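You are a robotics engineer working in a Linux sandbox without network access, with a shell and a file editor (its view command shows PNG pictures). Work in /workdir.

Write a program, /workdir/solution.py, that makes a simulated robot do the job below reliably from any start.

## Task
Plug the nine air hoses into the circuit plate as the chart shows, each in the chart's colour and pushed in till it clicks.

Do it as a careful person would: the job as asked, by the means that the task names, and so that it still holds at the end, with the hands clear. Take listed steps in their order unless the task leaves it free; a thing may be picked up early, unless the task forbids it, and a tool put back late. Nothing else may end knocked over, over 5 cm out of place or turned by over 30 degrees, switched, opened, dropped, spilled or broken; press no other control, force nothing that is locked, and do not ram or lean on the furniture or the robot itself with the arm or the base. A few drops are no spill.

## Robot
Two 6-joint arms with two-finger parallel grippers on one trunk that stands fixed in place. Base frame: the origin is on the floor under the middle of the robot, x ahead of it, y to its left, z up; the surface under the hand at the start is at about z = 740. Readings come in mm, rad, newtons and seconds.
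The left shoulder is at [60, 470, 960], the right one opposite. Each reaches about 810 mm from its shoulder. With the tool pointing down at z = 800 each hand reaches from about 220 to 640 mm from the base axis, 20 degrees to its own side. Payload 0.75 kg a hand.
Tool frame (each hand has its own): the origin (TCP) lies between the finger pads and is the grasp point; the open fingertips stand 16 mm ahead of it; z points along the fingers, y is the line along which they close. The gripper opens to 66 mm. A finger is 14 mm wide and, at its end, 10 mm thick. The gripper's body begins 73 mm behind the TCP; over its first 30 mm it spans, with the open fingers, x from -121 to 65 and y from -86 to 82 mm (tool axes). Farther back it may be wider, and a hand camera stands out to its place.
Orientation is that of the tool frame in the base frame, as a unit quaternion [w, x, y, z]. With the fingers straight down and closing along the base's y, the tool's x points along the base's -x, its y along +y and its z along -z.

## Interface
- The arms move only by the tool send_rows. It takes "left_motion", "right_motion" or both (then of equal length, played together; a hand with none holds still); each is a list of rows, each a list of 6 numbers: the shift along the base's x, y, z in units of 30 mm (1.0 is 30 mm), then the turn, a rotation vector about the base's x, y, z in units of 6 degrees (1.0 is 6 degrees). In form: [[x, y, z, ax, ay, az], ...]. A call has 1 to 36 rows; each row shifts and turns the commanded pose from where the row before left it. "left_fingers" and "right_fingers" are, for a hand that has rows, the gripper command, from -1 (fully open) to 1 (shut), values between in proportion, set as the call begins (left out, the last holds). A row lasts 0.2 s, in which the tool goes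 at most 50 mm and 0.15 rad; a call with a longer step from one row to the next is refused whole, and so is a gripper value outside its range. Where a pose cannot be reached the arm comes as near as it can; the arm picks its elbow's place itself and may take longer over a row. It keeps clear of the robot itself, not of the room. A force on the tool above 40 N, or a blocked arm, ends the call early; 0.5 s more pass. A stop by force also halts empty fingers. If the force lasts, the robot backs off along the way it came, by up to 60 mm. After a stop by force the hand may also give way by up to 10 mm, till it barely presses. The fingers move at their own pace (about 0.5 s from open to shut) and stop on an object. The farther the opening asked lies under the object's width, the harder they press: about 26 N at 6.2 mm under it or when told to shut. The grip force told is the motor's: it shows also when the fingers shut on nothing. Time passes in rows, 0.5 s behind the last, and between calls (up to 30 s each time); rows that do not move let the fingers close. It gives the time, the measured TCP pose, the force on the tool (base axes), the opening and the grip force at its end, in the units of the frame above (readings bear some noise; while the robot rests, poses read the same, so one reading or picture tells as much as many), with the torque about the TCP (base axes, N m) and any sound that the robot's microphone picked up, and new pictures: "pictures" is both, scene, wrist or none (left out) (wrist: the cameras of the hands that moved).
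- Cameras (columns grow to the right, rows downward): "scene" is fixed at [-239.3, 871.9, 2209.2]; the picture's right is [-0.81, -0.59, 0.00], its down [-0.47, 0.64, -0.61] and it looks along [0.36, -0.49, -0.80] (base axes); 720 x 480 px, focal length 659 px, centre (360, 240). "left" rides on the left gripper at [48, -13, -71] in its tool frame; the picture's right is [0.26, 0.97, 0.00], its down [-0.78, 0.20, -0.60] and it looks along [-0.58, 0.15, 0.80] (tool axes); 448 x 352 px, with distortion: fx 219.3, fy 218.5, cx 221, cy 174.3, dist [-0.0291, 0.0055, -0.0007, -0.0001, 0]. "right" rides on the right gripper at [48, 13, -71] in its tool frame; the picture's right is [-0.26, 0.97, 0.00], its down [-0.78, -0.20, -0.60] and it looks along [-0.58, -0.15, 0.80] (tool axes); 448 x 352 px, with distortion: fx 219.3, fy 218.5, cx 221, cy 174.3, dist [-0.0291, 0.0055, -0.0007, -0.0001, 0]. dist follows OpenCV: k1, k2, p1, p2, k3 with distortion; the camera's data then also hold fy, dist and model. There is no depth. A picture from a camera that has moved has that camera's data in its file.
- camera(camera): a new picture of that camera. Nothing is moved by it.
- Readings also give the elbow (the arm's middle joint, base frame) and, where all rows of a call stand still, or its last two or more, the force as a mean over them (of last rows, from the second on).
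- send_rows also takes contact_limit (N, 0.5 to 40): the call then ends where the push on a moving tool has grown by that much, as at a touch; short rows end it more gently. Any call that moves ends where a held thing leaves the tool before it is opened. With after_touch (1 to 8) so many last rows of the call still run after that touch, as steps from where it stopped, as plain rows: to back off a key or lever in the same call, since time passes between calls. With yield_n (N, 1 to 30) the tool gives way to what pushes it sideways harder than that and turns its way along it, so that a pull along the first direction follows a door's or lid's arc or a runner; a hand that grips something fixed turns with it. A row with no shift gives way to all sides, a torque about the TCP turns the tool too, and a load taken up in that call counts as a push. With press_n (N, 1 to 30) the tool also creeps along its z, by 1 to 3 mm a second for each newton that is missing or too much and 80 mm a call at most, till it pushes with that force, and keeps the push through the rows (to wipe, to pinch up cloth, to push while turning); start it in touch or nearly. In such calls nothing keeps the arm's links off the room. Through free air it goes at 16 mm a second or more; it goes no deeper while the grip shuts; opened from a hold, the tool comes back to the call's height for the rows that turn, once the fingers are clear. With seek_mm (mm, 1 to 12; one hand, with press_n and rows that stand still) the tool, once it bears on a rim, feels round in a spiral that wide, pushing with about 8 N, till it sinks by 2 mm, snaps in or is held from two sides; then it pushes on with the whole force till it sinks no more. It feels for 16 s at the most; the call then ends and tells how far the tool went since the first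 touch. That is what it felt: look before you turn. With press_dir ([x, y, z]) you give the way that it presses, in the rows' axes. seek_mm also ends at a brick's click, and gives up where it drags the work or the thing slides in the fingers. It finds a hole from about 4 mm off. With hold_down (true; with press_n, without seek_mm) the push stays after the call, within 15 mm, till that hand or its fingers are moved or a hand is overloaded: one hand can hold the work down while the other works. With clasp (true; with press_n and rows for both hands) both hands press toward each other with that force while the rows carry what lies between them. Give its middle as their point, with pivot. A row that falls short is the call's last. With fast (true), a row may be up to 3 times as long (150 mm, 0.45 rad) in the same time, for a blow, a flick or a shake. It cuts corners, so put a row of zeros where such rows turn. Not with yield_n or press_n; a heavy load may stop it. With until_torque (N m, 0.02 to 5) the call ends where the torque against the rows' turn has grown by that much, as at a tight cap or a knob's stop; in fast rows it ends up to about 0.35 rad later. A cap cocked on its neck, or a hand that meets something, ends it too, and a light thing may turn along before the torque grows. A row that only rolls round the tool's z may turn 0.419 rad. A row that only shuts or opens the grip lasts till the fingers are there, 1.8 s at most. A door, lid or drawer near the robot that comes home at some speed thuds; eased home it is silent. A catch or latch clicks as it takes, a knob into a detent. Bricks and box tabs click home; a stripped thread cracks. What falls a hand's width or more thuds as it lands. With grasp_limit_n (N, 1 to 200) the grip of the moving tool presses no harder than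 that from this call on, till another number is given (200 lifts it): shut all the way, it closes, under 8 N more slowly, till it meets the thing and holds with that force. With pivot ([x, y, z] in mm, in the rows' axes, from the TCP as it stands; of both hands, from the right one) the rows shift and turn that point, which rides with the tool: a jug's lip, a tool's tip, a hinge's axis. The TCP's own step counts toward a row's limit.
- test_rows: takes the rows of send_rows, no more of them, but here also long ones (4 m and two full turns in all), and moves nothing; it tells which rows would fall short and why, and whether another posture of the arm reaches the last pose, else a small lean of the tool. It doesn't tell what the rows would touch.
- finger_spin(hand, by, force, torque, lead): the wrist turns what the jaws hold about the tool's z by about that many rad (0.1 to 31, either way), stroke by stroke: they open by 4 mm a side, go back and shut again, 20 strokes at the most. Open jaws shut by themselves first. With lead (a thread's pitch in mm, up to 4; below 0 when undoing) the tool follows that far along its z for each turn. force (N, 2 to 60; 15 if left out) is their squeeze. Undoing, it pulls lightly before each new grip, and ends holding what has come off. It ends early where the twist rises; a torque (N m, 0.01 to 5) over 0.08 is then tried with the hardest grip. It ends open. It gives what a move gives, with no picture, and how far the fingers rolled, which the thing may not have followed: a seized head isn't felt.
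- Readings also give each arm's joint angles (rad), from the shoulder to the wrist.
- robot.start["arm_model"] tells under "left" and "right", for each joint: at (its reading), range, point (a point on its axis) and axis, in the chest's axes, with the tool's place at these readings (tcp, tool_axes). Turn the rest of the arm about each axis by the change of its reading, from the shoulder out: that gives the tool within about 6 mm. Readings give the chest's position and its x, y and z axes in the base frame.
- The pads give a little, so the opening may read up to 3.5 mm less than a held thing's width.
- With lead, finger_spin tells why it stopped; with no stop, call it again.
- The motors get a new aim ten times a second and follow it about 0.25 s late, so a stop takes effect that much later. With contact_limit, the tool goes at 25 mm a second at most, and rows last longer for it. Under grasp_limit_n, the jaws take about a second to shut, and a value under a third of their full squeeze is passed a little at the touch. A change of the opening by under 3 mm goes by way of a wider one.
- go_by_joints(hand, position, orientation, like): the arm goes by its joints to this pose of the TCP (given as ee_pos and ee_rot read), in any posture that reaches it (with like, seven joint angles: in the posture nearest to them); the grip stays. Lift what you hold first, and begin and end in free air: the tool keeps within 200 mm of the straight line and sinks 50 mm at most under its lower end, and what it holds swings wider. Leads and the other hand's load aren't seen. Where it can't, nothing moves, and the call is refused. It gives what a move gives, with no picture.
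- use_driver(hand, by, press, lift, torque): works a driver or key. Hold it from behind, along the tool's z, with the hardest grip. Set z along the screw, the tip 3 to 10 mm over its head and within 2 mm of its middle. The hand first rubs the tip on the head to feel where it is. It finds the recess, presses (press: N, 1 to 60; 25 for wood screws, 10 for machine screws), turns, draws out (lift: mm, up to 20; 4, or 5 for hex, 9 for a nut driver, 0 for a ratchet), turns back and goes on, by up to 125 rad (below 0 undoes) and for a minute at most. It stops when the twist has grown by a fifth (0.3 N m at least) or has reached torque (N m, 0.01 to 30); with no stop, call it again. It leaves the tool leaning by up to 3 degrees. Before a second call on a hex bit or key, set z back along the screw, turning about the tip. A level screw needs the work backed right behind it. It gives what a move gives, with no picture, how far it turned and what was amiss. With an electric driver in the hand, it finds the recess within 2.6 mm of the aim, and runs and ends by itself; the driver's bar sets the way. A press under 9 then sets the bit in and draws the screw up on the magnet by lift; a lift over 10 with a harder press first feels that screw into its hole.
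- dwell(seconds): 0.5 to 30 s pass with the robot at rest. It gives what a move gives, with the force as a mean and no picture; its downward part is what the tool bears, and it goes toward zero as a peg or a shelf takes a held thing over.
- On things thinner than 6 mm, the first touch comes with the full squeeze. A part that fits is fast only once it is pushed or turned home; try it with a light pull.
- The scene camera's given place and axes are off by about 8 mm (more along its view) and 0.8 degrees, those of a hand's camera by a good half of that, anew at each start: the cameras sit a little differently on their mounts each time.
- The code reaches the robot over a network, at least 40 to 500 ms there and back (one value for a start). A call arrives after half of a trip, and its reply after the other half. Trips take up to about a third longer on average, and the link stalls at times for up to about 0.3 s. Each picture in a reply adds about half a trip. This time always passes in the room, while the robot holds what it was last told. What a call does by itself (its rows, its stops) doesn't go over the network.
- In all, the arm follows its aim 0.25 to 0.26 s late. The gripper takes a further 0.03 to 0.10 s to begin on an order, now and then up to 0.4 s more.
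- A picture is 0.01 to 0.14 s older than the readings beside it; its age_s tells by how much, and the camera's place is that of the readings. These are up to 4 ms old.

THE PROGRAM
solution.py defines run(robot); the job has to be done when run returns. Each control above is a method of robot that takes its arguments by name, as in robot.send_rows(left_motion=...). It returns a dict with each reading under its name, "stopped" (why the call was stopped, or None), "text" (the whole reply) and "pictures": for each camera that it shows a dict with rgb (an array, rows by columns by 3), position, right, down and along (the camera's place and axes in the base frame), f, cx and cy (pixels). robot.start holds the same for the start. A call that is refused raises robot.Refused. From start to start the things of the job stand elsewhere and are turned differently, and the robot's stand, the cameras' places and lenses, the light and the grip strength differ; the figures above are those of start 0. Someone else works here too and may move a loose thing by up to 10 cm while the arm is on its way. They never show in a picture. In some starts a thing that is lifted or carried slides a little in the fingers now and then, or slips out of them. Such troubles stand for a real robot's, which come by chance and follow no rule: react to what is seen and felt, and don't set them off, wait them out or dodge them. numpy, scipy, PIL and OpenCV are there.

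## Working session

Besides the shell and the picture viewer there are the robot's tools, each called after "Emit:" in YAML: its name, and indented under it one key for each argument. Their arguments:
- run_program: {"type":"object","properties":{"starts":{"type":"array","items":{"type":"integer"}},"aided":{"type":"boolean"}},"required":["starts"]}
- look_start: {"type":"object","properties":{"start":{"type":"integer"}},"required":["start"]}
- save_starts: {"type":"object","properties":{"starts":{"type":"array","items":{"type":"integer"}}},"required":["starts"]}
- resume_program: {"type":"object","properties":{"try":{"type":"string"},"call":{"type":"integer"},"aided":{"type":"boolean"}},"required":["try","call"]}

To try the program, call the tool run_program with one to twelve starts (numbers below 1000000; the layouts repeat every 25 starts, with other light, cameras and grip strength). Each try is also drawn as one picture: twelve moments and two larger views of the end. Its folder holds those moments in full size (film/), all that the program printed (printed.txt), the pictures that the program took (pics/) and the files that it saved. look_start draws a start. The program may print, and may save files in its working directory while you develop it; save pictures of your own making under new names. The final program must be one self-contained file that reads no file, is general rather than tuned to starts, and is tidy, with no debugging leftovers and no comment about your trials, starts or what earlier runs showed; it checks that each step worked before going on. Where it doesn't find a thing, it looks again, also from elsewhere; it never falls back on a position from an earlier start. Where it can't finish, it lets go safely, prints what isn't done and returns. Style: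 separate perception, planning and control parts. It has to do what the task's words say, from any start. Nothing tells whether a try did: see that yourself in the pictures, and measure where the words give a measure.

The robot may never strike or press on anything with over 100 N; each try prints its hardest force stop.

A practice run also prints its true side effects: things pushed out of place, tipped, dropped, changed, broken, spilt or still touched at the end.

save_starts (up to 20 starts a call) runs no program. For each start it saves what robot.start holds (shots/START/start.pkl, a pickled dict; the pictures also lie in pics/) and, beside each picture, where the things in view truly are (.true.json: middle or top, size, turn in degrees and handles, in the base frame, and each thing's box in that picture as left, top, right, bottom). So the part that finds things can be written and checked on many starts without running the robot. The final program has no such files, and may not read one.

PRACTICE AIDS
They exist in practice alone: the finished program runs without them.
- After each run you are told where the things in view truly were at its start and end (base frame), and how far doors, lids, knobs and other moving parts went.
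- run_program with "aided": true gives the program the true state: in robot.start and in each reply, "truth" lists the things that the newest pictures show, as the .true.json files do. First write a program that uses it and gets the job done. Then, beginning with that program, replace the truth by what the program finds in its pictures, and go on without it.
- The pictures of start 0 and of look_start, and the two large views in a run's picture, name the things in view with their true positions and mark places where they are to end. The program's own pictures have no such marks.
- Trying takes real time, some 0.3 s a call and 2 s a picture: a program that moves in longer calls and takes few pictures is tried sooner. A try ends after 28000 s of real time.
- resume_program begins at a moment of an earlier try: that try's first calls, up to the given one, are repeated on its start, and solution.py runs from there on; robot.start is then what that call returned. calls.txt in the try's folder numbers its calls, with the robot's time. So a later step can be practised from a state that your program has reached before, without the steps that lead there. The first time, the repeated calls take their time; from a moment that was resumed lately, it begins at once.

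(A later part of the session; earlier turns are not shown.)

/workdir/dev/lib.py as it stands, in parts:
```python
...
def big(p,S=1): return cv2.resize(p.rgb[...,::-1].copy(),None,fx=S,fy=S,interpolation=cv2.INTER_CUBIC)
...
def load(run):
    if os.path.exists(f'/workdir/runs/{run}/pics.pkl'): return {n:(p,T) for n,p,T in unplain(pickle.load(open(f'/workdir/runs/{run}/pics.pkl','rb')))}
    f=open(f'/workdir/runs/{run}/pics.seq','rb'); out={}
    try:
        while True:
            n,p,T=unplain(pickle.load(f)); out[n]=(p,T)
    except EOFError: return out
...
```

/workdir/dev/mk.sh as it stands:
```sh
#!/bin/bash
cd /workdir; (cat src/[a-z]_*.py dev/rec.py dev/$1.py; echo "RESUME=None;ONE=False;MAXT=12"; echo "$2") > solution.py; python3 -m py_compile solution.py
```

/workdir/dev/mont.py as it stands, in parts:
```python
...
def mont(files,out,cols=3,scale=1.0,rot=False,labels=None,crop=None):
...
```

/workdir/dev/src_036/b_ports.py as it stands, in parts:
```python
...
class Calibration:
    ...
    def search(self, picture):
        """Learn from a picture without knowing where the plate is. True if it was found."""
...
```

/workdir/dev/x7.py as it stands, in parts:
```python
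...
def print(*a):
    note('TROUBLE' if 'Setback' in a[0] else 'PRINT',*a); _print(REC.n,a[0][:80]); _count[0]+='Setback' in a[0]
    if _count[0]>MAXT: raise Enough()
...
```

View /workdir/v/m.png

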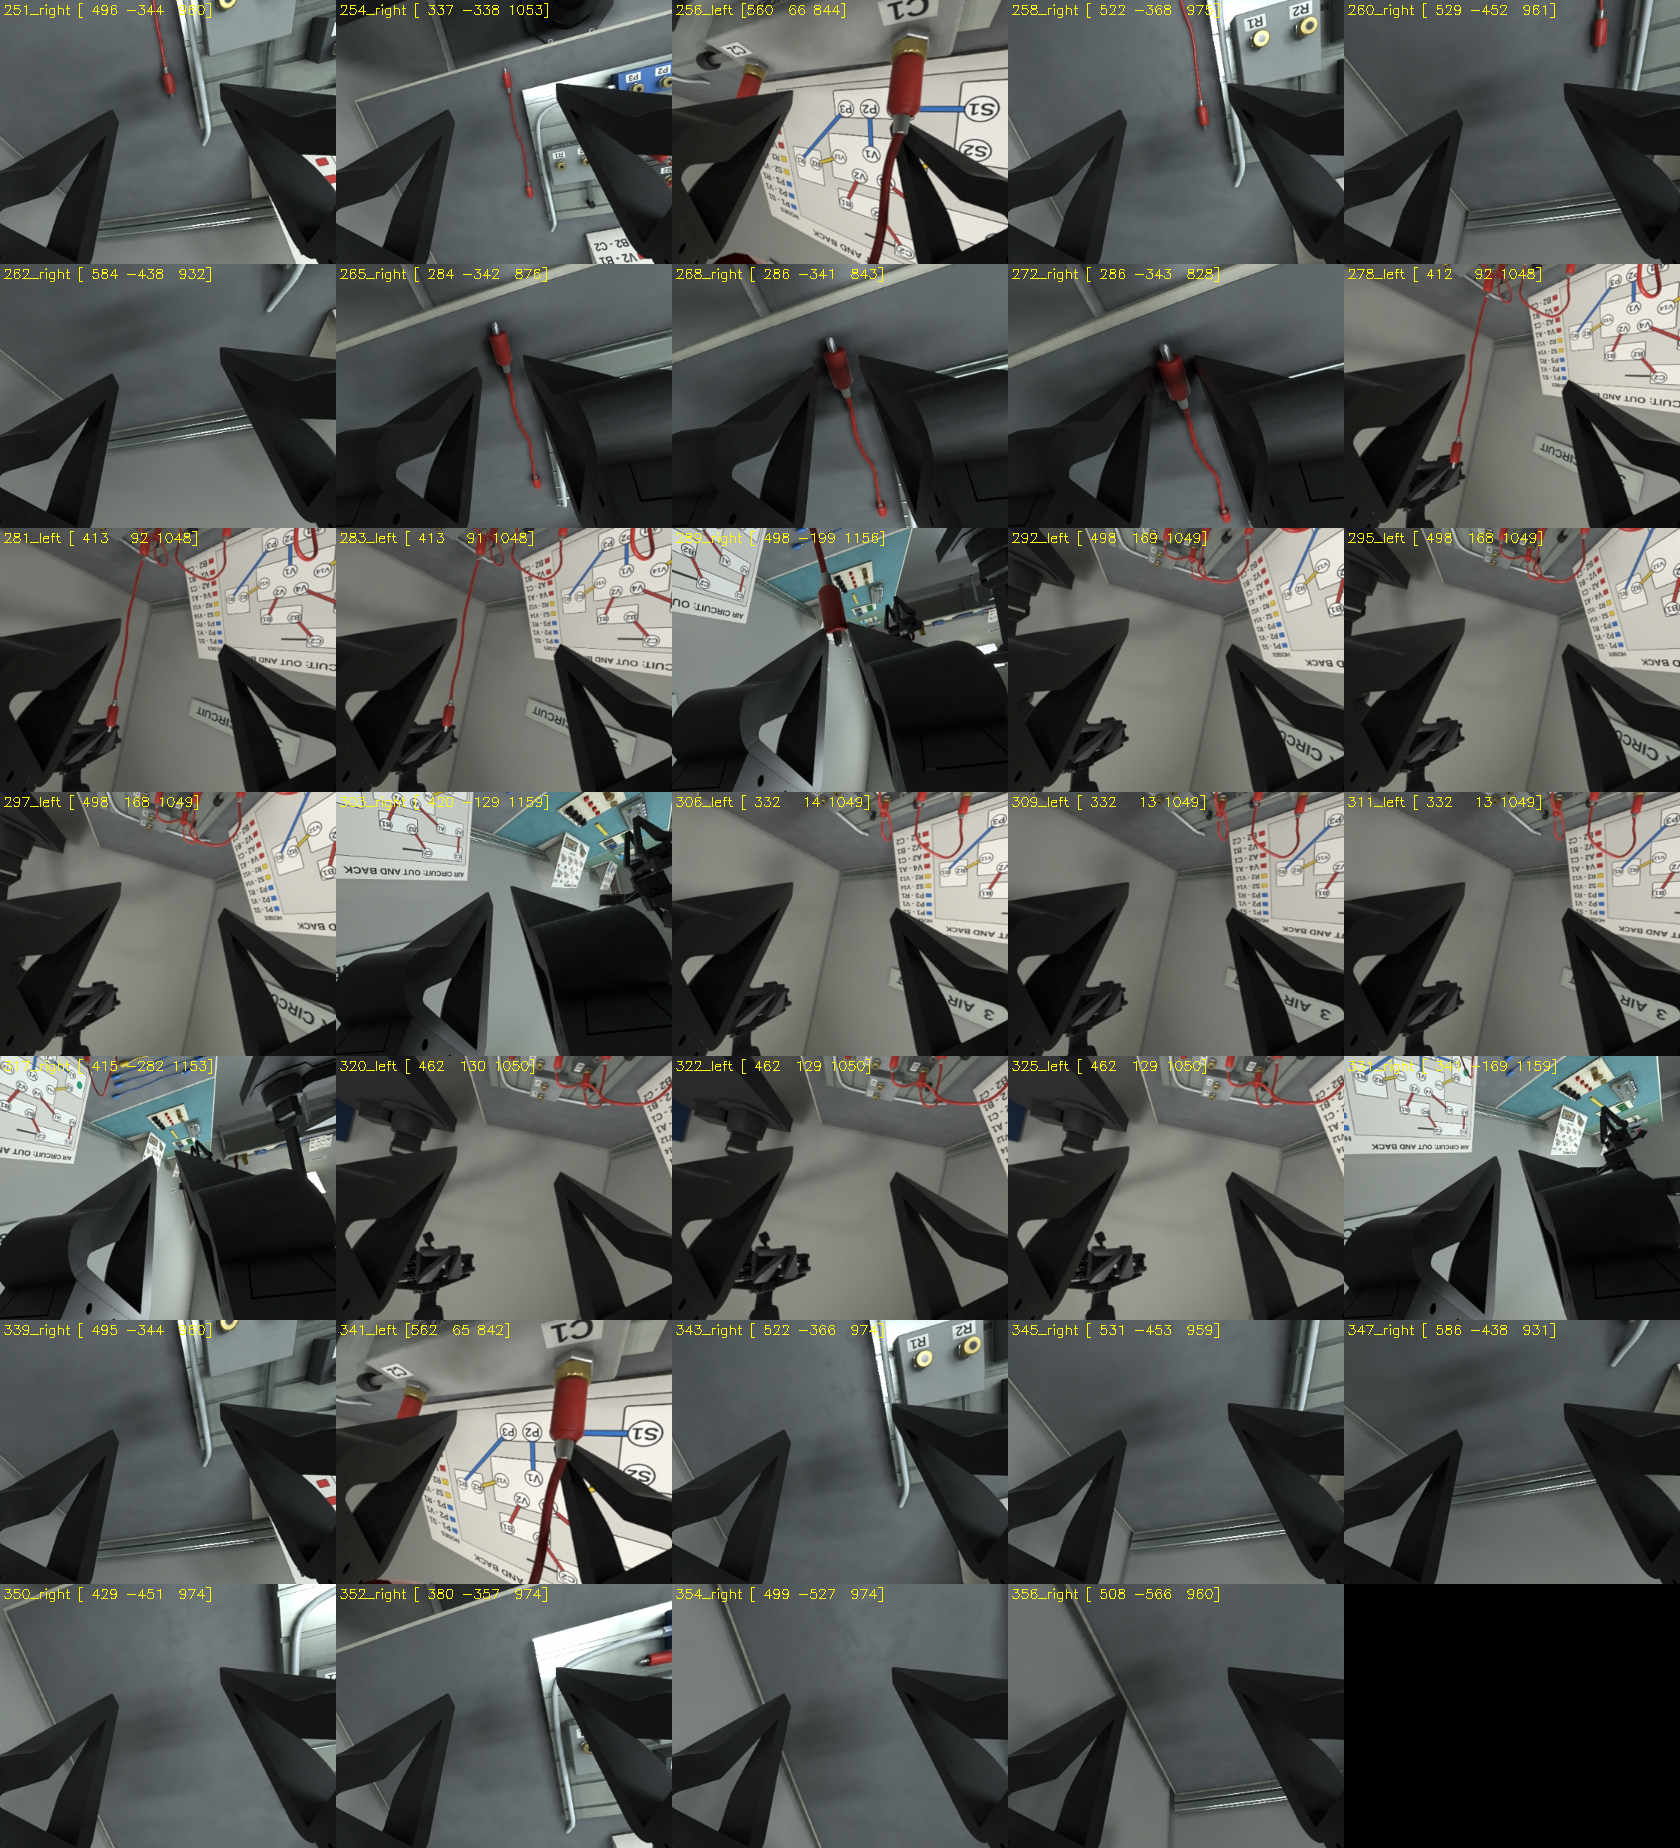

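```bash
cd /workdir; dev/mk.sh x7 "MAXT=4"
```

```text
(no output)
```

Emit:
run_program:
  starts: [158,153,151,161]
  aided: true

```text
start 158: the program ran to its end; ended at 1582 s after 755 calls; force stops 0; side effects: none; picture: runs/037_start158/film.png
truly, at the start (base frame, mm): air hose middle [547.0, 321.0, 743.0]; hose plug middle [402.0, 328.0, 747.0], turned -93.0 degrees; hose plug middle [692.0, 313.0, 747.0], turned -93.0 degrees; air hose middle [501.0, 274.0, 743.0]; hose plug middle [356.0, 290.0, 747.0], turned -96.0 degrees; hose plug middle [645.0, 258.0, 747.0], turned -96.0 degrees; air hose middle [490.0, 232.0, 743.0]; hose plug middle [346.0, 246.0, 747.0], turned -96.0 degrees; hose plug middle [635.0, 218.0, 747.0], turned -96.0 degrees; air hose middle [463.0, 198.0, 743.0]; hose plug middle [344.0, 212.0, 747.0], turned -97.0 degrees; hose plug middle [583.0, 184.0, 747.0], turned -97.0 degrees; air hose middle [460.0, 145.0, 743.0]; hose plug middle [340.0, 153.0, 747.0], turned -94.0 degrees; hose plug middle [580.0, 137.0, 747.0], turned -94.0 degrees; air hose middle [452.0, -356.0, 743.0]
truly, at the end (base frame, mm): air hose middle [399.0, -45.0, 880.0]; hose plug middle [392.0, -77.0, 805.0], turned -96.0 degrees; hose plug middle [393.0, 14.0, 805.0], turned 35.0 degrees; air hose middle [438.0, -232.0, 869.0]; hose plug middle [500.0, -292.0, 805.0], turned 49.0 degrees; hose plug middle [392.0, -162.0, 805.0], turned 41.0 degrees; air hose middle [432.0, -140.0, 878.0]; hose plug middle [392.0, -119.0, 805.0], turned -71.0 degrees; hose plug middle [460.0, -120.0, 805.0], turned 26.0 degrees; air hose middle [463.0, -16.0, 868.0]; hose plug middle [475.0, -56.0, 806.0], turned -6.0 degrees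; hose plug middle [436.0, 14.0, 806.0], turned -79.0 degrees; air hose middle [497.0, -232.0, 828.0]; hose plug middle [498.0, -247.0, 806.0], turned -158.0 degrees; hose plug middle [474.0, -185.0, 806.0], turned 163.0 degrees; air hose middle [533.0, -67.0, 867.0]
312 Setback: the plug has shifted in the fingers
316 Setback: no way found to pass the hose on
319 Setback: no way found to pass the hose on
322 Setback: no way found to pass the hose on
755 All nine hoses are plugged in.

start 153: the program ran to its end; ended at 1212 s after 605 calls; force stops 2, the hardest at 40 N; side effects: none; picture: runs/037_start153/film.png
truly, at the start (base frame, mm): air hose middle [447.0, 370.0, 743.0]; hose plug middle [303.0, 374.0, 747.0], turned -98.0 degrees; hose plug middle [592.0, 373.0, 747.0], turned -90.0 degrees; air hose middle [526.0, 347.0, 744.0]; hose plug middle [405.0, 425.0, 747.0], turned -128.0 degrees; hose plug middle [658.0, 288.0, 747.0], turned -113.0 degrees; air hose middle [383.0, 311.0, 743.0]; hose plug middle [239.0, 290.0, 747.0], turned -81.0 degrees; hose plug middle [527.0, 326.0, 747.0], turned -87.0 degrees; air hose middle [404.0, 225.0, 743.0]; hose plug middle [284.0, 223.0, 747.0], turned -89.0 degrees; hose plug middle [524.0, 228.0, 747.0], turned -89.0 degrees; air hose middle [385.0, 174.0, 743.0]; hose plug middle [265.0, 179.0, 747.0], turned -92.0 degrees; hose plug middle [505.0, 170.0, 747.0], turned -92.0 degrees; air hose middle [354.0, -348.0, 744.0]
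truly, at the end (base frame, mm): air hose middle [305.0, -101.0, 858.0]; hose plug middle [361.0, -71.0, 808.0], turned -130.0 degrees; hose plug middle [292.0, -69.0, 805.0], turned 7.0 degrees; air hose middle [352.0, -181.0, 870.0]; hose plug middle [400.0, -242.0, 805.0], turned 28.0 degrees; hose plug middle [293.0, -111.0, 805.0], turned 61.0 degrees; air hose middle [309.0, 20.0, 877.0]; hose plug middle [293.0, 64.0, 805.0], turned -160.0 degrees; hose plug middle [292.0, -28.0, 806.0], turned 9.0 degrees; air hose middle [402.0, -170.0, 868.0]; hose plug middle [374.0, -134.0, 805.0], turned -116.0 degrees; hose plug middle [398.0, -198.0, 805.0], turned 139.0 degrees; air hose middle [370.0, 35.0, 838.0]; hose plug middle [374.0, -6.0, 805.0], turned -143.0 degrees; hose plug middle [337.0, 63.0, 806.0], turned 100.0 degrees; air hose middle [428.0, -108.0, 869.0]
310 Setback: the fingers have missed the plug
441 Setback: a move has failed: stopped in row 9 (right hand): the force on the tool
566 Setback: the hanging plug is not in view
605 All nine hoses are plugged in.

start 151: the program ran to its end; ended at 1315 s after 614 calls; force stops 0; side effects: none; picture: runs/037_start151/film.png
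truly, at the start (base frame, mm): air hose middle [479.0, 370.0, 743.0]; hose plug middle [339.0, 410.0, 747.0], turned -106.0 degrees; hose plug middle [618.0, 329.0, 747.0], turned -106.0 degrees; air hose middle [520.0, 197.0, 743.0]; hose plug middle [375.0, 193.0, 747.0], turned -88.0 degrees; hose plug middle [665.0, 201.0, 747.0], turned -88.0 degrees; air hose middle [462.0, 281.0, 743.0]; hose plug middle [317.0, 273.0, 747.0], turned -87.0 degrees; hose plug middle [607.0, 289.0, 747.0], turned -87.0 degrees; air hose middle [429.0, 245.0, 743.0]; hose plug middle [309.0, 242.0, 747.0], turned -89.0 degrees; hose plug middle [549.0, 248.0, 747.0], turned -89.0 degrees; air hose middle [348.0, 234.0, 745.0]; hose plug middle [235.0, 210.0, 747.0], turned -92.0 degrees; hose plug middle [443.0, 304.0, 748.0], turned -42.0 degrees; air hose middle [364.0, -322.0, 743.0]
truly, at the end (base frame, mm): air hose middle [302.0, -94.0, 844.0]; hose plug middle [293.0, -70.0, 805.0], turned 178.0 degrees; hose plug middle [360.0, -70.0, 805.0], turned 74.0 degrees; air hose middle [305.0, 12.0, 878.0]; hose plug middle [293.0, -27.0, 805.0], turned -141.0 degrees; hose plug middle [293.0, 64.0, 805.0], turned -4.0 degrees; air hose middle [334.0, -185.0, 864.0]; hose plug middle [400.0, -242.0, 805.0], turned 8.0 degrees; hose plug middle [293.0, -112.0, 805.0], turned 6.0 degrees; air hose middle [396.0, -172.0, 870.0]; hose plug middle [398.0, -198.0, 805.0], turned -59.0 degrees; hose plug middle [374.0, -134.0, 805.0], turned 63.0 degrees; air hose middle [360.0, 28.0, 838.0]; hose plug middle [338.0, 62.0, 805.0], turned 117.0 degrees; hose plug middle [375.0, -5.0, 805.0], turned -162.0 degrees; air hose middle [429.0, -104.0, 868.0]
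466 Setback: the fingers have missed the plug
614 All nine hoses are plugged in.

start 161: the program ran to its end; ended at 1314 s after 629 calls; force stops 0; side effects: none; picture: runs/037_start161/film.png
truly, at the start (base frame, mm): air hose middle [542.0, 291.0, 743.0]; hose plug middle [404.0, 337.0, 747.0], turned -108.0 degrees; hose plug middle [680.0, 246.0, 747.0], turned -108.0 degrees; air hose middle [499.0, 361.0, 743.0]; hose plug middle [362.0, 409.0, 747.0], turned -109.0 degrees; hose plug middle [636.0, 312.0, 747.0], turned -109.0 degrees; air hose middle [377.0, 274.0, 743.0]; hose plug middle [232.0, 288.0, 747.0], turned -96.0 degrees; hose plug middle [521.0, 259.0, 747.0], turned -96.0 degrees; air hose middle [393.0, 211.0, 743.0]; hose plug middle [273.0, 211.0, 747.0], turned -90.0 degrees; hose plug middle [513.0, 211.0, 747.0], turned -90.0 degrees; air hose middle [401.0, 180.0, 743.0]; hose plug middle [281.0, 180.0, 747.0], turned -90.0 degrees; hose plug middle [521.0, 180.0, 747.0], turned -90.0 degrees; air hose middle [504.0, -320.0, 743.0]
truly, at the end (base frame, mm): air hose middle [353.0, -179.0, 866.0]; hose plug middle [293.0, -112.0, 805.0], turned -174.0 degrees; hose plug middle [398.0, -241.0, 805.0], turned 125.0 degrees; air hose middle [309.0, 18.0, 877.0]; hose plug middle [293.0, 64.0, 805.0], turned -162.0 degrees; hose plug middle [293.0, -28.0, 805.0], turned 10.0 degrees; air hose middle [310.0, -101.0, 860.0]; hose plug middle [360.0, -70.0, 805.0], turned -78.0 degrees; hose plug middle [293.0, -71.0, 805.0], turned 5.0 degrees; air hose middle [396.0, -171.0, 870.0]; hose plug middle [400.0, -198.0, 806.0], turned 22.0 degrees; hose plug middle [374.0, -134.0, 805.0], turned 63.0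 degrees; air hose middle [367.0, 37.0, 828.0]; hose plug middle [374.0, -6.0, 805.0], turned -138.0 degrees; hose plug middle [337.0, 62.0, 805.0], turned 102.0 degrees; air hose middle [441.0, -17.0, 863.0]
146 Setback: the fingers have missed the plug
166 Setback: the fingers have missed the plug
187 Setback: the fingers have missed the plug
629 All nine hoses are plugged in.
```

```bash
cd /workdir; grep -h "# real" runs/037_*/log.txt; awk '/^395 /,/^462 /' runs/037_start153/log.txt | cut -c1-210 | grep -v CHECKPOINT
```

```text
   # real 2227.5
   # real 2060.04
   # real 2735.62
   # real 2137.25
395 camera {'camera': 'right'}
   # hanging [330.3  43.5 976.6] ax[ 0.1  -0.18 -0.98] q0.90 ang 174.3
396 dwell t=768.2  {'seconds': 1.0}  
397 send_rows t=769.6 right n=4 p=[334.9, 37.1, 988.6] F=[-4.6, -7.1, -1.0] w=65.4   
398 camera {'camera': 'right'}
   # hanging [322.6  56.7 973.8] ax[ 0.09 -0.17 -0.98] q0.90 ang 175.0
399 dwell t=771.7  {'seconds': 1.0}  
400 send_rows t=773.3 right n=5 p=[326.0, 50.4, 987.2] F=[-3.7, -7.4, 0.5] w=65.4   
401 camera {'camera': 'right'}
   # hanging [314.7  69.2 972.8] ax[ 0.08 -0.16 -0.98] q0.98 ang 175.1
402 dwell t=775.3  {'seconds': 1.0}  
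403 send_rows t=776.8 right n=4 p=[318.3, 63.2, 985.6] F=[-5.3, -7.0, -0.4] w=65.4   
404 camera {'camera': 'right'}
   # hanging [306.5  82.2 975. ] ax[ 0.05 -0.07 -1.  ] q1.00 ang 177.0
405 dwell t=778.8  {'seconds': 1.0}  
   # >> settle right
406 send_rows t=780.0 right n=3 p=[310.6, 75.0, 984.9] F=[1.9, 0.4, 2.0] w=65.4   
   # left [0.8  0.18 0.94 0.91 0.35 0.1 ]
   # >> close right
407 send_rows t=781.8 right n=3 p=[310.0, 75.5, 984.2] F=[-1.1, -1.6, 1.8] w=11.5 {'right_fingers': 1.0}  
408 camera {'camera': 'right'}
   # expected [ 0.8 -1.2  7.8] ax[ 0.8  -0.    0.59] q1.00 ang 53.5 got [-9.6 -1.4 19.9] ax[ 0.8  -0.06  0.6 ] q0.69 ang 53.1
409 send_rows t=784.2 left n=6 p=[299.6, 98.7, 1160.2] F=[6.5, -9.0, 6.4] w=12.7   
   # >> pass_on right
410 send_rows t=789.4 left n=17 p=[298.6, 99.2, 1166.6] F=[1.4, -1.0, 3.5] w=12.7 right n=17 p=[352.7, 18.3, 992.5] F=[0.9, 0.9, 1.9] w=11.5   
   # >> let_go right
411 send_rows t=791.0 right n=3 p=[352.8, 18.1, 990.7] F=[-0.9, -0.5, 1.1] w=66.0 {'right_fingers': -1.0}  
412 send_rows t=793.0 right n=7 p=[374.8, -23.4, 1026.7] F=[2.0, 2.2, -4.4] w=66.0   
413 send_rows t=797.6 right n=20 p=[330.9, -329.0, 1031.8] F=[4.9, 2.6, 2.3] w=66.0   
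   # >> hand_over
414 send_rows t=799.7 left n=5 p=[299.2, 99.6, 1205.3] F=[-4.9, 8.2, -9.0] w=12.7   
415 send_rows t=804.6 right n=21 p=[381.2, -42.6, 1048.4] F=[-5.8, -4.6, -1.0] w=66.0 {'right_fingers': -1.0}  
416 camera {'camera': 'right'}
   # hanging [324.7  47.  977.9] ax[-0.08  0.29 -0.95] q0.90 ang -175.1
417 send_rows t=807.5 right n=9 p=[346.2, 5.3, 992.8] F=[0.4, -0.2, 2.6] w=66.0   
418 camera {'camera': 'right'}
   # hanging [320.7  56.4 974.1] ax[ 0.03 -0.08 -1.  ] q0.94 ang 178.2
419 send_rows t=810.0 right n=7 p=[324.9, 49.7, 985.7] F=[-6.2, -5.2, -1.0] w=66.0   
420 camera {'camera': 'right'}
   # hanging [321.2  54.9 975.1] ax[ 0.02  0.   -1.  ] q0.88 ang 178.7
   # >> settle right
421 send_rows t=811.6 right n=3 p=[326.0, 48.2, 982.1] F=[8.7, 8.5, -1.8] w=66.0   
422 send_rows t=812.6 right n=2 p=[326.4, 47.2, 986.8] F=[7.4, 8.2, -1.6] w=66.0   
   # left [ 0.38  0.22 -0.89  0.03  0.19 -0.12]
   # >> close right
423 send_rows t=814.2 right n=3 p=[327.4, 46.7, 987.4] F=[5.4, 5.5, -1.0] w=12.7 {'right_fingers': 1.0}  
424 camera {'camera': 'right'}
   # expected [ 2.2  0.4 11.1] ax[0.81 0.   0.59] q0.88 ang 53.9 got [ 0.7 -0.3 11.9] ax[0.82 0.02 0.57] q0.79 ang 55.5
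425 send_rows t=816.4 left n=6 p=[299.4, 99.5, 1161.3] F=[5.5, -8.2, 6.2] w=12.7   
   # >> bring_first right ('V1', 'P2')
426 send_rows t=828.2 left n=36 p=[414.4, -27.2, 1001.8] F=[-8.0, 7.7, -0.9] w=12.7 right n=36 p=[350.9, -73.5, 914.0] F=[-2.7, -5.4, 0.4] w=12.7   
427 send_rows t=829.1 left n=1 p=[416.4, -30.1, 997.6] F=[-9.1, 7.4, 0.3] w=12.7 right n=1 p=[353.1, -71.3, 909.2] F=[-3.3, -6.7, 0.7] w=12.7   
428 send_rows t=831.1 left n=7 p=[415.6, -29.7, 939.6] F=[0.9, -0.6, 3.1] w=12.7 right n=7 p=[352.7, -73.9, 854.0] F=[-0.2, 1.3, 1.8] w=12.7   
   # >> plug_in
429 send_rows t=832.8 right n=5 p=[353.4, -72.9, 837.6] F=[-2.3, -6.7, 2.2] w=12.7   
430 camera {'camera': 'right'}
   # held [ 1.4  0.2 11.5] ax[0.83 0.02 0.56] q0.83 ang 55.6 port [ 0.1   0.27 -0.09]
431 send_rows t=834.5 right n=3 p=[353.7, -72.3, 829.0] F=[-2.5, -4.5, 2.5] w=12.7   
432 send_rows t=835.5 right n=2 p=[355.1, -73.3, 823.9] F=[-2.5, -6.5, 1.8] w=12.7   
   # above [-0.37  0.92  3.42] for [-0.5 -0.   0. ]
433 send_rows t=836.7 right n=3 p=[353.8, -73.5, 818.5] F=[-0.8, 2.4, 5.4] w=12.7   
   # landing [-1.46  0.55 -1.99]
434 send_rows t=837.7 right n=2 p=[353.4, -73.4, 816.8] F=[-1.9, -1.7, 7.5] w=12.7   
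   # push 5 [-1.47  1.18 -3.67]
435 send_rows t=838.7 right n=2 p=[353.4, -73.7, 815.4] F=[0.0, -2.0, 12.1] w=12.7   
   # push 8 [-1.36  0.9  -5.05]
436 send_rows t=839.7 right n=2 p=[353.6, -73.8, 811.5] F=[-0.5, -0.4, 13.6] w=12.7   {'heard': 'snap'}
   # push 11 [-0.94  0.87 -8.9 ]
   # SEATED V1 right 0 [-1.46  0.55 -1.99] [-1.18  0.49 -8.9 ]
437 send_rows t=841.1 right n=4 p=[353.5, -73.7, 811.5] F=[-0.7, -3.5, 1.1] w=12.7   
   # >> let_go right
438 send_rows t=842.5 right n=3 p=[353.5, -73.6, 811.7] F=[-0.1, 0.7, -0.8] w=25.8 {'right_fingers': 0.21212121212121215}  
439 send_rows t=844.6 right n=7 p=[305.1, -54.3, 844.1] F=[0.3, 0.5, -4.2] w=25.8   
440 send_rows t=847.4 right n=16 p=[337.2, -157.4, 928.4] F=[-1.8, -1.1, -4.1] w=28.9  stopped in row 9 (right hand): the force on the tool passed its limit at 40 N (the readings are from after the 
441 send_rows t=851.5 right n=17 p=[309.4, -57.7, 844.5] F=[-1.8, -5.2, 2.8] w=28.3   
   # TROUBLE Setback: a move has failed: stopped in row 9 (right hand): the force on the tool passed its limit at 40 N (the readings are from after the stop); the commanded pose is now the measured one
   # >> regroup
442 dwell t=853.1  {'seconds': 1.0}  
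443 send_rows t=854.5 right n=3 p=[309.6, -57.0, 843.9] F=[-2.5, -5.0, 2.2] w=26.2 {'right_fingers': 0.21212121212121215}  
444 send_rows t=856.5 right n=7 p=[265.6, -42.8, 876.5] F=[0.8, 0.5, -4.0] w=26.2   
445 send_rows t=860.6 right n=16 p=[335.5, -333.5, 1033.4] F=[0.4, -0.4, -3.4] w=26.2   
446 go_by_joints t=861.4 right n=0 p=[329.9, -328.4, 1031.2] F=[0.6, 0.4, 1.2] w=26.2 {'hand': 'right', 'position': [328.8924518615739, -327.1156875384548, 1033.25385169794], 'orientation': [0.09518046834114381
447 camera {'camera': 'left'}
   # >> bring_second left P2
448 send_rows t=869.7 left n=31 p=[283.5, -64.5, 905.2] F=[-3.1, 5.0, 2.4] w=12.7   
   # >> plug_in
449 send_rows t=872.1 left n=9 p=[284.1, -61.8, 840.9] F=[0.9, -2.2, 3.7] w=12.7   
450 camera {'camera': 'left'}
   # held [-1.9  0.4 13.6] ax[ 0.84 -0.    0.54] q0.77 ang 57.6 port [ 0.24 -0.    0.18]
451 send_rows t=873.7 left n=3 p=[294.4, -58.3, 829.4] F=[-2.2, 3.9, 3.2] w=12.7   
452 send_rows t=875.0 left n=3 p=[292.3, -57.6, 826.0] F=[0.9, -0.9, 3.0] w=12.7   
   # above [0.36 0.04 6.59] for [-0.5  0.   0. ]
453 send_rows t=876.4 left n=3 p=[292.4, -58.7, 818.2] F=[-2.1, 6.7, 6.6] w=12.7   
   # landing [ 1.29  0.09 -1.35]
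454 send_rows t=877.7 left n=3 p=[292.6, -58.8, 816.1] F=[-1.9, 7.6, 8.2] w=12.7   
   # push 5 [ 0.3  -1.4  -3.43]
455 send_rows t=878.9 left n=3 p=[292.7, -58.8, 812.6] F=[-1.1, 5.9, 11.0] w=12.7   
   # push 8 [ 0.43 -1.37 -6.95]
456 send_rows t=880.1 left n=3 p=[293.2, -59.1, 810.4] F=[-3.5, 12.1, 17.9] w=12.7   {'heard': 'snap'}
   # push 11 [ 0.69 -1.72 -9.13]
   # SEATED P2 left 0 [ 1.29  0.09 -1.35] [ 1.77  0.54 -9.13]
457 send_rows t=881.9 left n=5 p=[293.0, -59.1, 810.5] F=[0.7, 5.1, 1.5] w=12.7   
   # >> let_go left
458 send_rows t=883.1 left n=3 p=[286.9, -63.0, 811.7] F=[1.3, -1.3, -1.1] w=26.4 {'left_fingers': 0.21212121212121215}  
459 send_rows t=885.1 left n=7 p=[277.3, -17.0, 847.1] F=[3.1, -6.0, -5.2] w=26.4   
460 send_rows t=889.6 left n=19 p=[323.1, 327.4, 1032.3] F=[4.8, -4.2, 0.8] w=26.4   
   # >> begin yellow ('S2', 'V14')
   # >> find_hose
461 send_rows t=899.2 left n=11 p=[461.4, 161.4, 889.7] F=[-6.3, 5.4, -0.7] w=66.0 {'left_fingers': -1.0}  
462 camera {'camera': 'left'}
```

```bash
cd /workdir; grep -n -E "pop|thud" runs/037_*/log.txt | cut -c1-220; grep -n "^440 " runs/037_start153/log.txt | cut -c1-600; ls runs/037_start153/film; cat dev/v2.py; python3 dev/v2.py 037_start153 430 447 450 | tail -3
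```

```text
759:440 send_rows t=847.4 right n=16 p=[337.2, -157.4, 928.4] F=[-1.8, -1.1, -4.1] w=28.9  stopped in row 9 (right hand): the force on the tool passed its limit at 40 N (the readings are from after the 
00_0s.png
01_49s.png
02_95s.png
03_133s.png
04_197s.png
05_276s.png
06_425s.png
07_586s.png
08_764s.png
09_899s.png
10_1072s.png
11_1212s.png
exec(open('/workdir/dev/lib.py').read())
run=sys.argv[1]; P=load(run); ns=[int(a) for a in sys.argv[2:]]
mont([big(P[n][0]) for n in ns],'v/m.png',3,1,True,[str(n) for n in ns])
```

View /workdir/v/m.png

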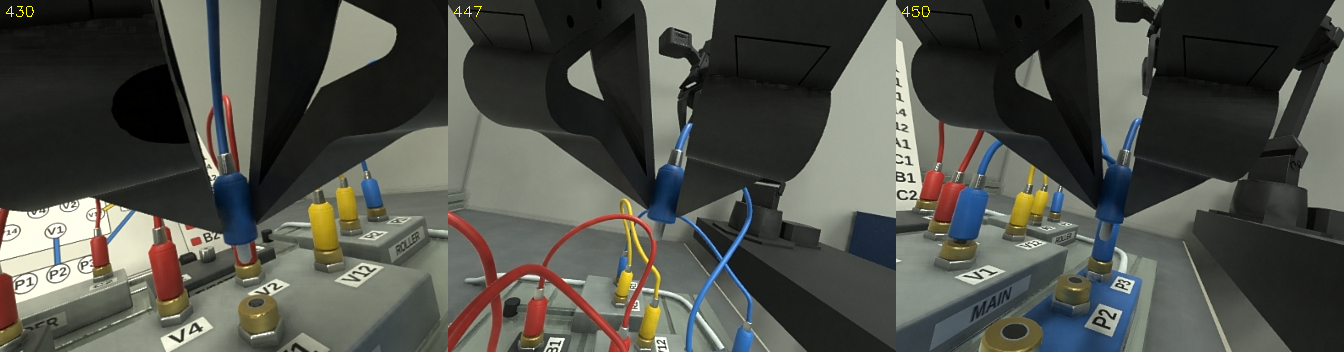

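```bash
cd /workdir; awk '/^228 /,/^340 /' runs/037_start158/log.txt | cut -c1-190 | grep -v CHECKPOINT | grep -E "#|close" | grep -v -E "settle|# left|push|above|landing" | head -70; echo ------; awk '/^128 /,/^205 /' runs/037_start161/log.txt | cut -c1-190 | grep -E "#|w=[0-9]\.[0-9] " | grep -v -E "settle|CHECK"
```

```text
   # >> close right
   # expected [ 0.  -0.5  8.9] ax[ 1.  0. -0.] q0.90 ang 90.1 got [0.3 0.5 8.3] ax[ 1.   -0.   -0.01] q0.71 ang 90.8
   # >> lift right
   # >> hand_over
   # hanging [540.9 -44.2 981.1] ax[ 0.03 -0.08 -1.  ] q1.00 ang 178.4
   # hanging [538.9 -42.7 982.3] ax[-0.05  0.   -1.  ] q1.00 ang -177.2
   # hanging [539.2 -42.6 982.4] ax[-0.06  0.01 -1.  ] q1.00 ang -176.3
   # >> close left
   # expected [1.6 0.8 8.6] ax[0.81 0.   0.59] q1.00 ang 53.9 got [1.4 0.5 8.9] ax[ 0.81 -0.    0.59] q0.94 ang 54.1
   # >> pass_on right
   # >> let_go right
   # >> hand_over
   # hanging [435.4  94.1 997.5] ax[-0.46  0.03 -0.89] q0.92 ang -152.8
   # hanging [ 431.3   83.4 1000.3] ax[-0.25  0.44 -0.86] q0.81 ang -164.0
   # hanging [ 432.6   84.1 1001.1] ax[-0.43  0.11 -0.9 ] q0.96 ang -154.3
   # >> close right
   # expected [ 0.8  0.9 10.4] ax[0.81 0.   0.58] q0.96 ang 54.4 got [-1.2  0.3 13.4] ax[ 0.81 -0.04  0.58] q0.48 ang 54.4
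   # >> bring_first right ('V4', 'A1')
   # >> plug_in
   # held [-0.9 -0.  12.6] ax[0.81 0.02 0.58] q0.50 ang 54.2 port [-0.14 -0.51 -0.28]
   # JAMMED
   # held [ 0.4 -0.5  6.4] ax[0.19 0.01 0.98] q0.58 ang 11.2 port [-0.44 -0.06 -0.32]
   # TROUBLE Setback: the plug has shifted in the fingers
   # >> regroup
   # >> pass_on right
   # TROUBLE Setback: no way found to pass the hose on
   # >> regroup
   # >> pass_on right
   # TROUBLE Setback: no way found to pass the hose on
   # >> regroup
   # >> pass_on right
   # TROUBLE Setback: no way found to pass the hose on
   # >> regroup
   # >> let_go right
   # >> let_go left
   # >> find_hose
------
   # >> begin red ('V2', 'B1')
   # >> find_hose
   # PICK 4.22 [ 360.8 -335.   747.1] ax[-0.98  0.19  0.01] q0.88 ang -89.4 right 54.0 False
   # >> pick right
   # left [-0.64  0.47 -0.6   0.18  0.05  0.23]
   # left [ 0.55 -2.16 -0.71 -0.4  -0.08 -0.41]
   # >> close right
   # TROUBLE Setback: the fingers have missed the plug
   # >> regroup
   # >> find_hose
   # PICK 38.97 [ 361.6 -335.6  747.5] ax[-0.98  0.18  0.02] q0.85 ang -88.9 right 54.0 False
   # >> pick right
   # left [ 0.92 -0.12 -0.11  0.19 -0.01  0.14]
   # left [-1.22 -0.01 -0.26 -0.18  0.19  0.04]
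   # >> close right
   # TROUBLE Setback: the fingers have missed the plug
   # >> regroup
   # >> find_hose
   # PICK 51.57 [ 361.7 -336.3  746.8] ax[-0.98  0.22  0.03] q0.98 ang -88.4 right 90.0 False
   # >> pick right
   # left [ 1.18  0.11  0.54  0.39 -0.   -0.15]
   # left [-1.53 -0.92  0.46 -0.11  0.41 -0.01]
   # >> close right
   # TROUBLE Setback: the fingers have missed the plug
   # >> regroup
   # >> find_hose
   # PICK 86.28 [ 598.5 -343.2  745.5] ax[0.98 0.18 0.02] q1.00 ang 89.0 right 54.0 False
   # >> pick right
```

```bash
cd /workdir; awk '/^138 /,/^147 /' runs/037_start161/log.txt | cut -c1-150; awk '/^283 /,/^313 /' runs/037_start158/log.txt | cut -c1-150 | grep -v "^[0-9]* send_rows.*n=2 " ; python3 - <<'E'
exec(open('/workdir/dev/lib.py').read())
A=load('037_start161'); B=load('037_start158')
a=[n for n in A if 138<=n<=146][-2:]+[n for n in A if 180<=n<=187][-1:]; b=[n for n in B if 278<=n<=312][-6:]
print(a,b); mont([big(A[n][0]) for n in a]+[big(B[n][0]) for n in b],'v/m.png',3,1,True,[str(n) for n in a+b])
E
```

```text
138 camera {'camera': 'right'}
   # PICK 4.22 [ 360.8 -335.   747.1] ax[-0.98  0.19  0.01] q0.88 ang -89.4 right 54.0 False
   # >> pick right
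139 send_rows t=298.4 right n=7 p=[365.0, -343.6, 808.2] F=[-6.8, -1.7, 1.9] w=27.7 {'right_fingers': 0.1515151515151515}  
140 camera {'camera': 'right'}
141 send_rows t=301.0 right n=7 p=[363.2, -342.4, 770.0] F=[-5.7, -1.4, 3.2] w=27.7   
142 camera {'camera': 'right'}
   # >> settle right
143 send_rows t=302.9 right n=3 p=[365.6, -343.5, 762.4] F=[-6.4, -2.1, 3.4] w=27.7   
   # left [-0.64  0.47 -0.6   0.18  0.05  0.23]
   # >> settle right
144 send_rows t=304.0 right n=2 p=[364.0, -341.1, 758.3] F=[-6.7, -1.7, 6.1] w=27.4   
145 send_rows t=305.1 right n=2 p=[364.4, -340.9, 757.5] F=[-6.0, 0.3, 10.4] w=27.4   
   # left [ 0.55 -2.16 -0.71 -0.4  -0.08 -0.41]
   # >> close right
146 send_rows t=311.2 right n=3 p=[365.1, -340.5, 756.9] F=[-3.7, 1.3, 9.8] w=17.8 {'right_fingers': 1.0}  
   # TROUBLE Setback: the fingers have missed the plug
   # >> regroup
147 dwell t=312.8  {'seconds': 1.0}  
283 camera {'camera': 'right'}
284 send_rows t=595.1 right n=3 p=[491.3, -92.2, 819.4] F=[-5.3, -5.6, 11.0] w=12.2   
   # push 5 [ 1.68 -0.7  -6.07]
   # push 8 [ 1.21 -1.47 -8.58]
286 send_rows t=597.7 right n=3 p=[491.0, -92.9, 814.9] F=[-3.8, -2.3, 16.9] w=12.2   
   # push 11 [  1.4   -1.94 -10.55]
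   # push 13 [  1.31  -2.   -10.87]
288 send_rows t=603.2 right n=16 p=[490.7, -92.9, 813.4] F=[-6.4, -4.8, 23.6] w=12.2   
   # push 15 [  1.02  -2.37 -12.05]
   # push 17 [  0.84  -2.65 -12.4 ]
290 send_rows t=608.3 right n=15 p=[490.2, -93.3, 810.9] F=[-8.2, -7.5, 24.0] w=12.1   
   # push 17 [  0.51  -3.42 -14.48]
291 send_rows t=610.7 right n=8 p=[489.4, -93.2, 816.4] F=[3.8, 3.8, -4.6] w=12.1   
293 send_rows t=613.4 right n=3 p=[487.4, -92.4, 829.6] F=[0.9, 1.9, -5.3] w=12.1   
294 send_rows t=617.6 right n=16 p=[489.6, -88.6, 845.0] F=[1.8, 2.8, -3.5] w=12.1   
295 send_rows t=619.6 right n=6 p=[494.6, -89.6, 837.6] F=[-4.7, -5.8, 2.2] w=12.1   
296 send_rows t=621.0 right n=3 p=[496.5, -95.2, 828.8] F=[-4.8, -6.7, 2.2] w=12.1   
   # above [-2.93  0.89  1.06] for [0. 0. 0.]
   # landing [-2.58 -1.79 -5.64]
299 send_rows t=624.9 right n=3 p=[496.0, -98.4, 814.3] F=[-2.0, -1.7, 4.0] w=12.1   
   # push 5 [ -3.35  -3.43 -13.19]
300 send_rows t=626.6 right n=5 p=[496.6, -97.6, 821.2] F=[0.8, -0.2, -4.5] w=12.1   
301 send_rows t=628.0 right n=3 p=[497.2, -95.4, 830.7] F=[0.1, -0.1, -4.4] w=12.1   
302 send_rows t=632.1 right n=16 p=[501.1, -90.7, 848.6] F=[2.5, 3.7, -3.7] w=12.1   
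303 send_rows t=633.9 right n=5 p=[501.9, -95.1, 839.6] F=[1.0, 1.0, 2.0] w=12.1   
304 send_rows t=635.3 right n=3 p=[497.8, -96.1, 829.9] F=[1.1, 1.0, 2.9] w=12.1   
   # above [-0.71 -0.78  2.57] for [0. 0. 0.]
   # landing [-0.33 -0.56 -4.02]
306 send_rows t=638.0 right n=3 p=[497.8, -96.6, 815.9] F=[0.7, 1.3, 3.1] w=12.1   
   # push 5 [ -1.23  -1.7  -11.61]
307 send_rows t=639.4 right n=3 p=[495.4, -95.5, 811.4] F=[-4.7, -4.1, 12.0] w=12.1   
   # push 8 [ -3.81  -1.04 -16.17]
308 send_rows t=641.4 right n=6 p=[495.0, -95.1, 817.1] F=[0.7, 0.1, -4.5] w=12.1   
310 send_rows t=644.0 right n=3 p=[496.6, -90.7, 832.0] F=[0.4, 0.8, -5.3] w=12.1   
311 send_rows t=645.9 right n=5 p=[498.9, -96.1, 842.6] F=[7.3, 6.4, -3.4] w=12.1   
312 camera {'camera': 'right'}
   # held [ 0.4 -0.5  6.4] ax[0.19 0.01 0.98] q0.58 ang 11.2 port [-0.44 -0.06 -0.32]
   # TROUBLE Setback: the plug has shifted in the fingers
   # >> regroup
313 dwell t=648.5  {'seconds': 1.0}  
[140, 142, 183] [283, 312]
```

View /workdir/v/m.png

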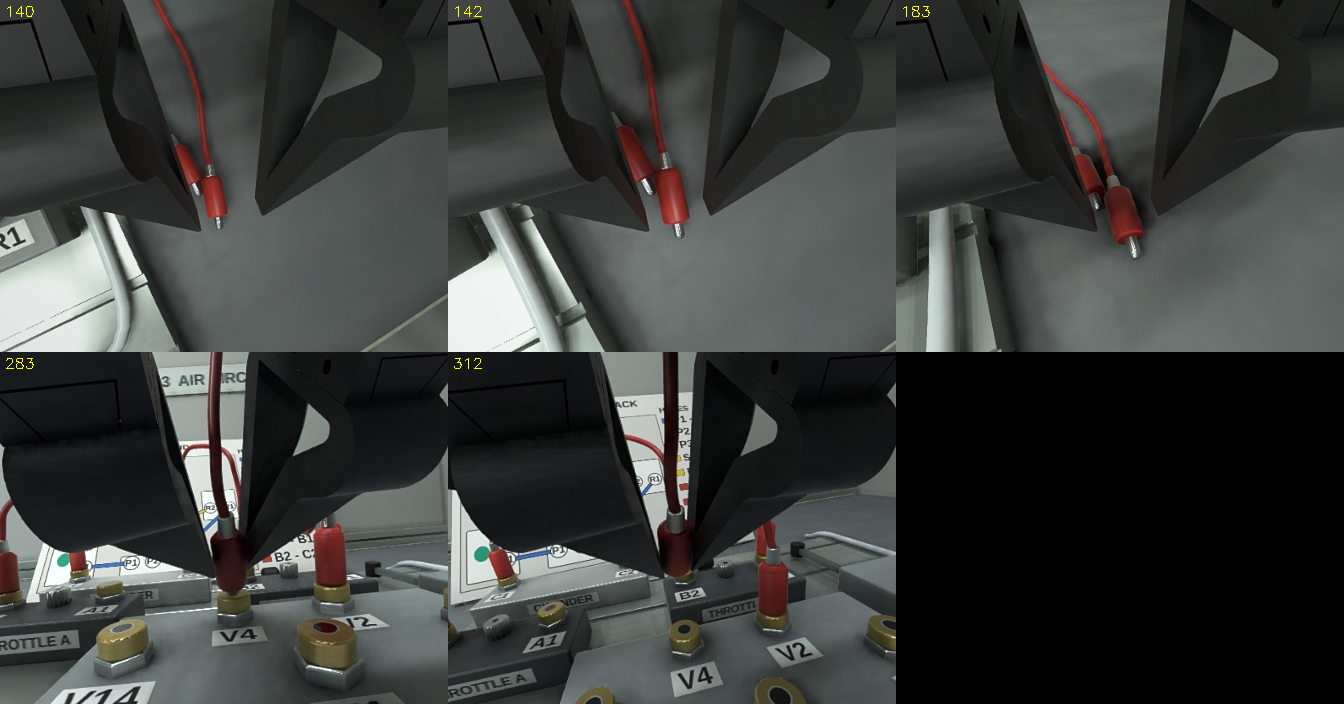

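```bash
cd /workdir; cat > dev/t99.py <<'E'
import re,glob,sys
for f in sorted(sum((glob.glob(f'runs/{b}_*/log.txt') for b in sys.argv[1:]),[])):
    L=open(f).read().split('\n'); skill=''; k=0; hose=''
    for l in L:
        if '>> begin' in l: hose=l.split('begin ')[1]
        m=re.search(r'>> (let_go|hand_over|bring_first|bring_second|plug_in|pick|pass_on|regroup|retrieve|find_hose|review|lift|check_ports|pull_clear)',l)
        if m: skill=l.split('>> ')[1]; k=0; last=prev if False else None
        if re.match(r'\d+ ',l):
            k+=1
            big=[x for x in re.findall(r'F=\[([^\]]*)\]',l)]
            if 'passed its limit' in l or "'pop'" in l or 'pop' in l or 'left the tool' in l or 'blocked' in l:
                print(f[5:17],l.split()[0],hose,'|',skill,k,'|','FORCE' if 'passed its' in l else '', 'POP' if 'pop' in l else '', 'LOST' if 'left the' in l else '', re.findall(r'(left|right) n=\d+ p=(\[[^\]]*\])',l))
E
python3 dev/t99.py 029 030 031 034 037; ls -d runs/0[23]*/ | cut -c6-8 | uniq -c | tr '\n' ' '
```

```text
030_start77/ 108 red ('B2', 'C2') | lift right 1 |   LOST [('right', '[449.5, -369.4, 823.0]')]
031_start85/ 219 red ('V4', 'A1') | pick right 11 |   LOST [('right', '[515.5, -369.3, 827.8]')]
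031_start95/ 378 yellow ('R2', 'V12') | let_go right 1 |   LOST [('right', '[384.3, -222.2, 850.5]')]
031_start95/ 401 yellow ('R2', 'V12') | retrieve 20 | FORCE   [('right', '[376.0, -238.9, 797.2]')]
031_start95/ 430 yellow ('R2', 'V12') | retrieve 19 | FORCE   [('right', '[385.4, -224.3, 797.7]')]
031_start98/ 253 yellow ('R2', 'V12') | pick left 11 |   LOST [('left', '[449.2, 191.3, 828.8]')]
034_start100 307 yellow ('R2', 'V12') | hand_over 4 |  POP  [('right', '[300.0, -95.7, 857.2]')]
034_start100 419 yellow ('R2', 'V12') | retrieve 27 | FORCE   [('right', '[356.7, -145.8, 808.0]')]
034_start100 974 blue ('P1', 'S1') | lift left 1 |   LOST [('left', '[616.2, 387.0, 988.0]')]
034_start108 209 red ('V2', 'B1') | bring_second right B1 1 | FORCE   [('right', '[514.1, -199.4, 880.2]')]
034_start118 200 red ('V2', 'B1') | plug_in 28 |  POP  [('left', '[495.8, -96.6, 843.7]')]
037_start153 310 blue ('P3', 'R1') | pick left 9 | FORCE   [('left', '[520.9, 330.2, 757.9]')]
037_start153 440 blue ('P2', 'V1') | let_go right 3 | FORCE   [('right', '[337.2, -157.4, 928.4]')]
      1 020       3 021       1 022      10 023       3 024       3 025       1 026      10 027       1 028       1 029       4 030      12 031       1 032       1 033      12 034       4 035      12 036       4 037 
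```

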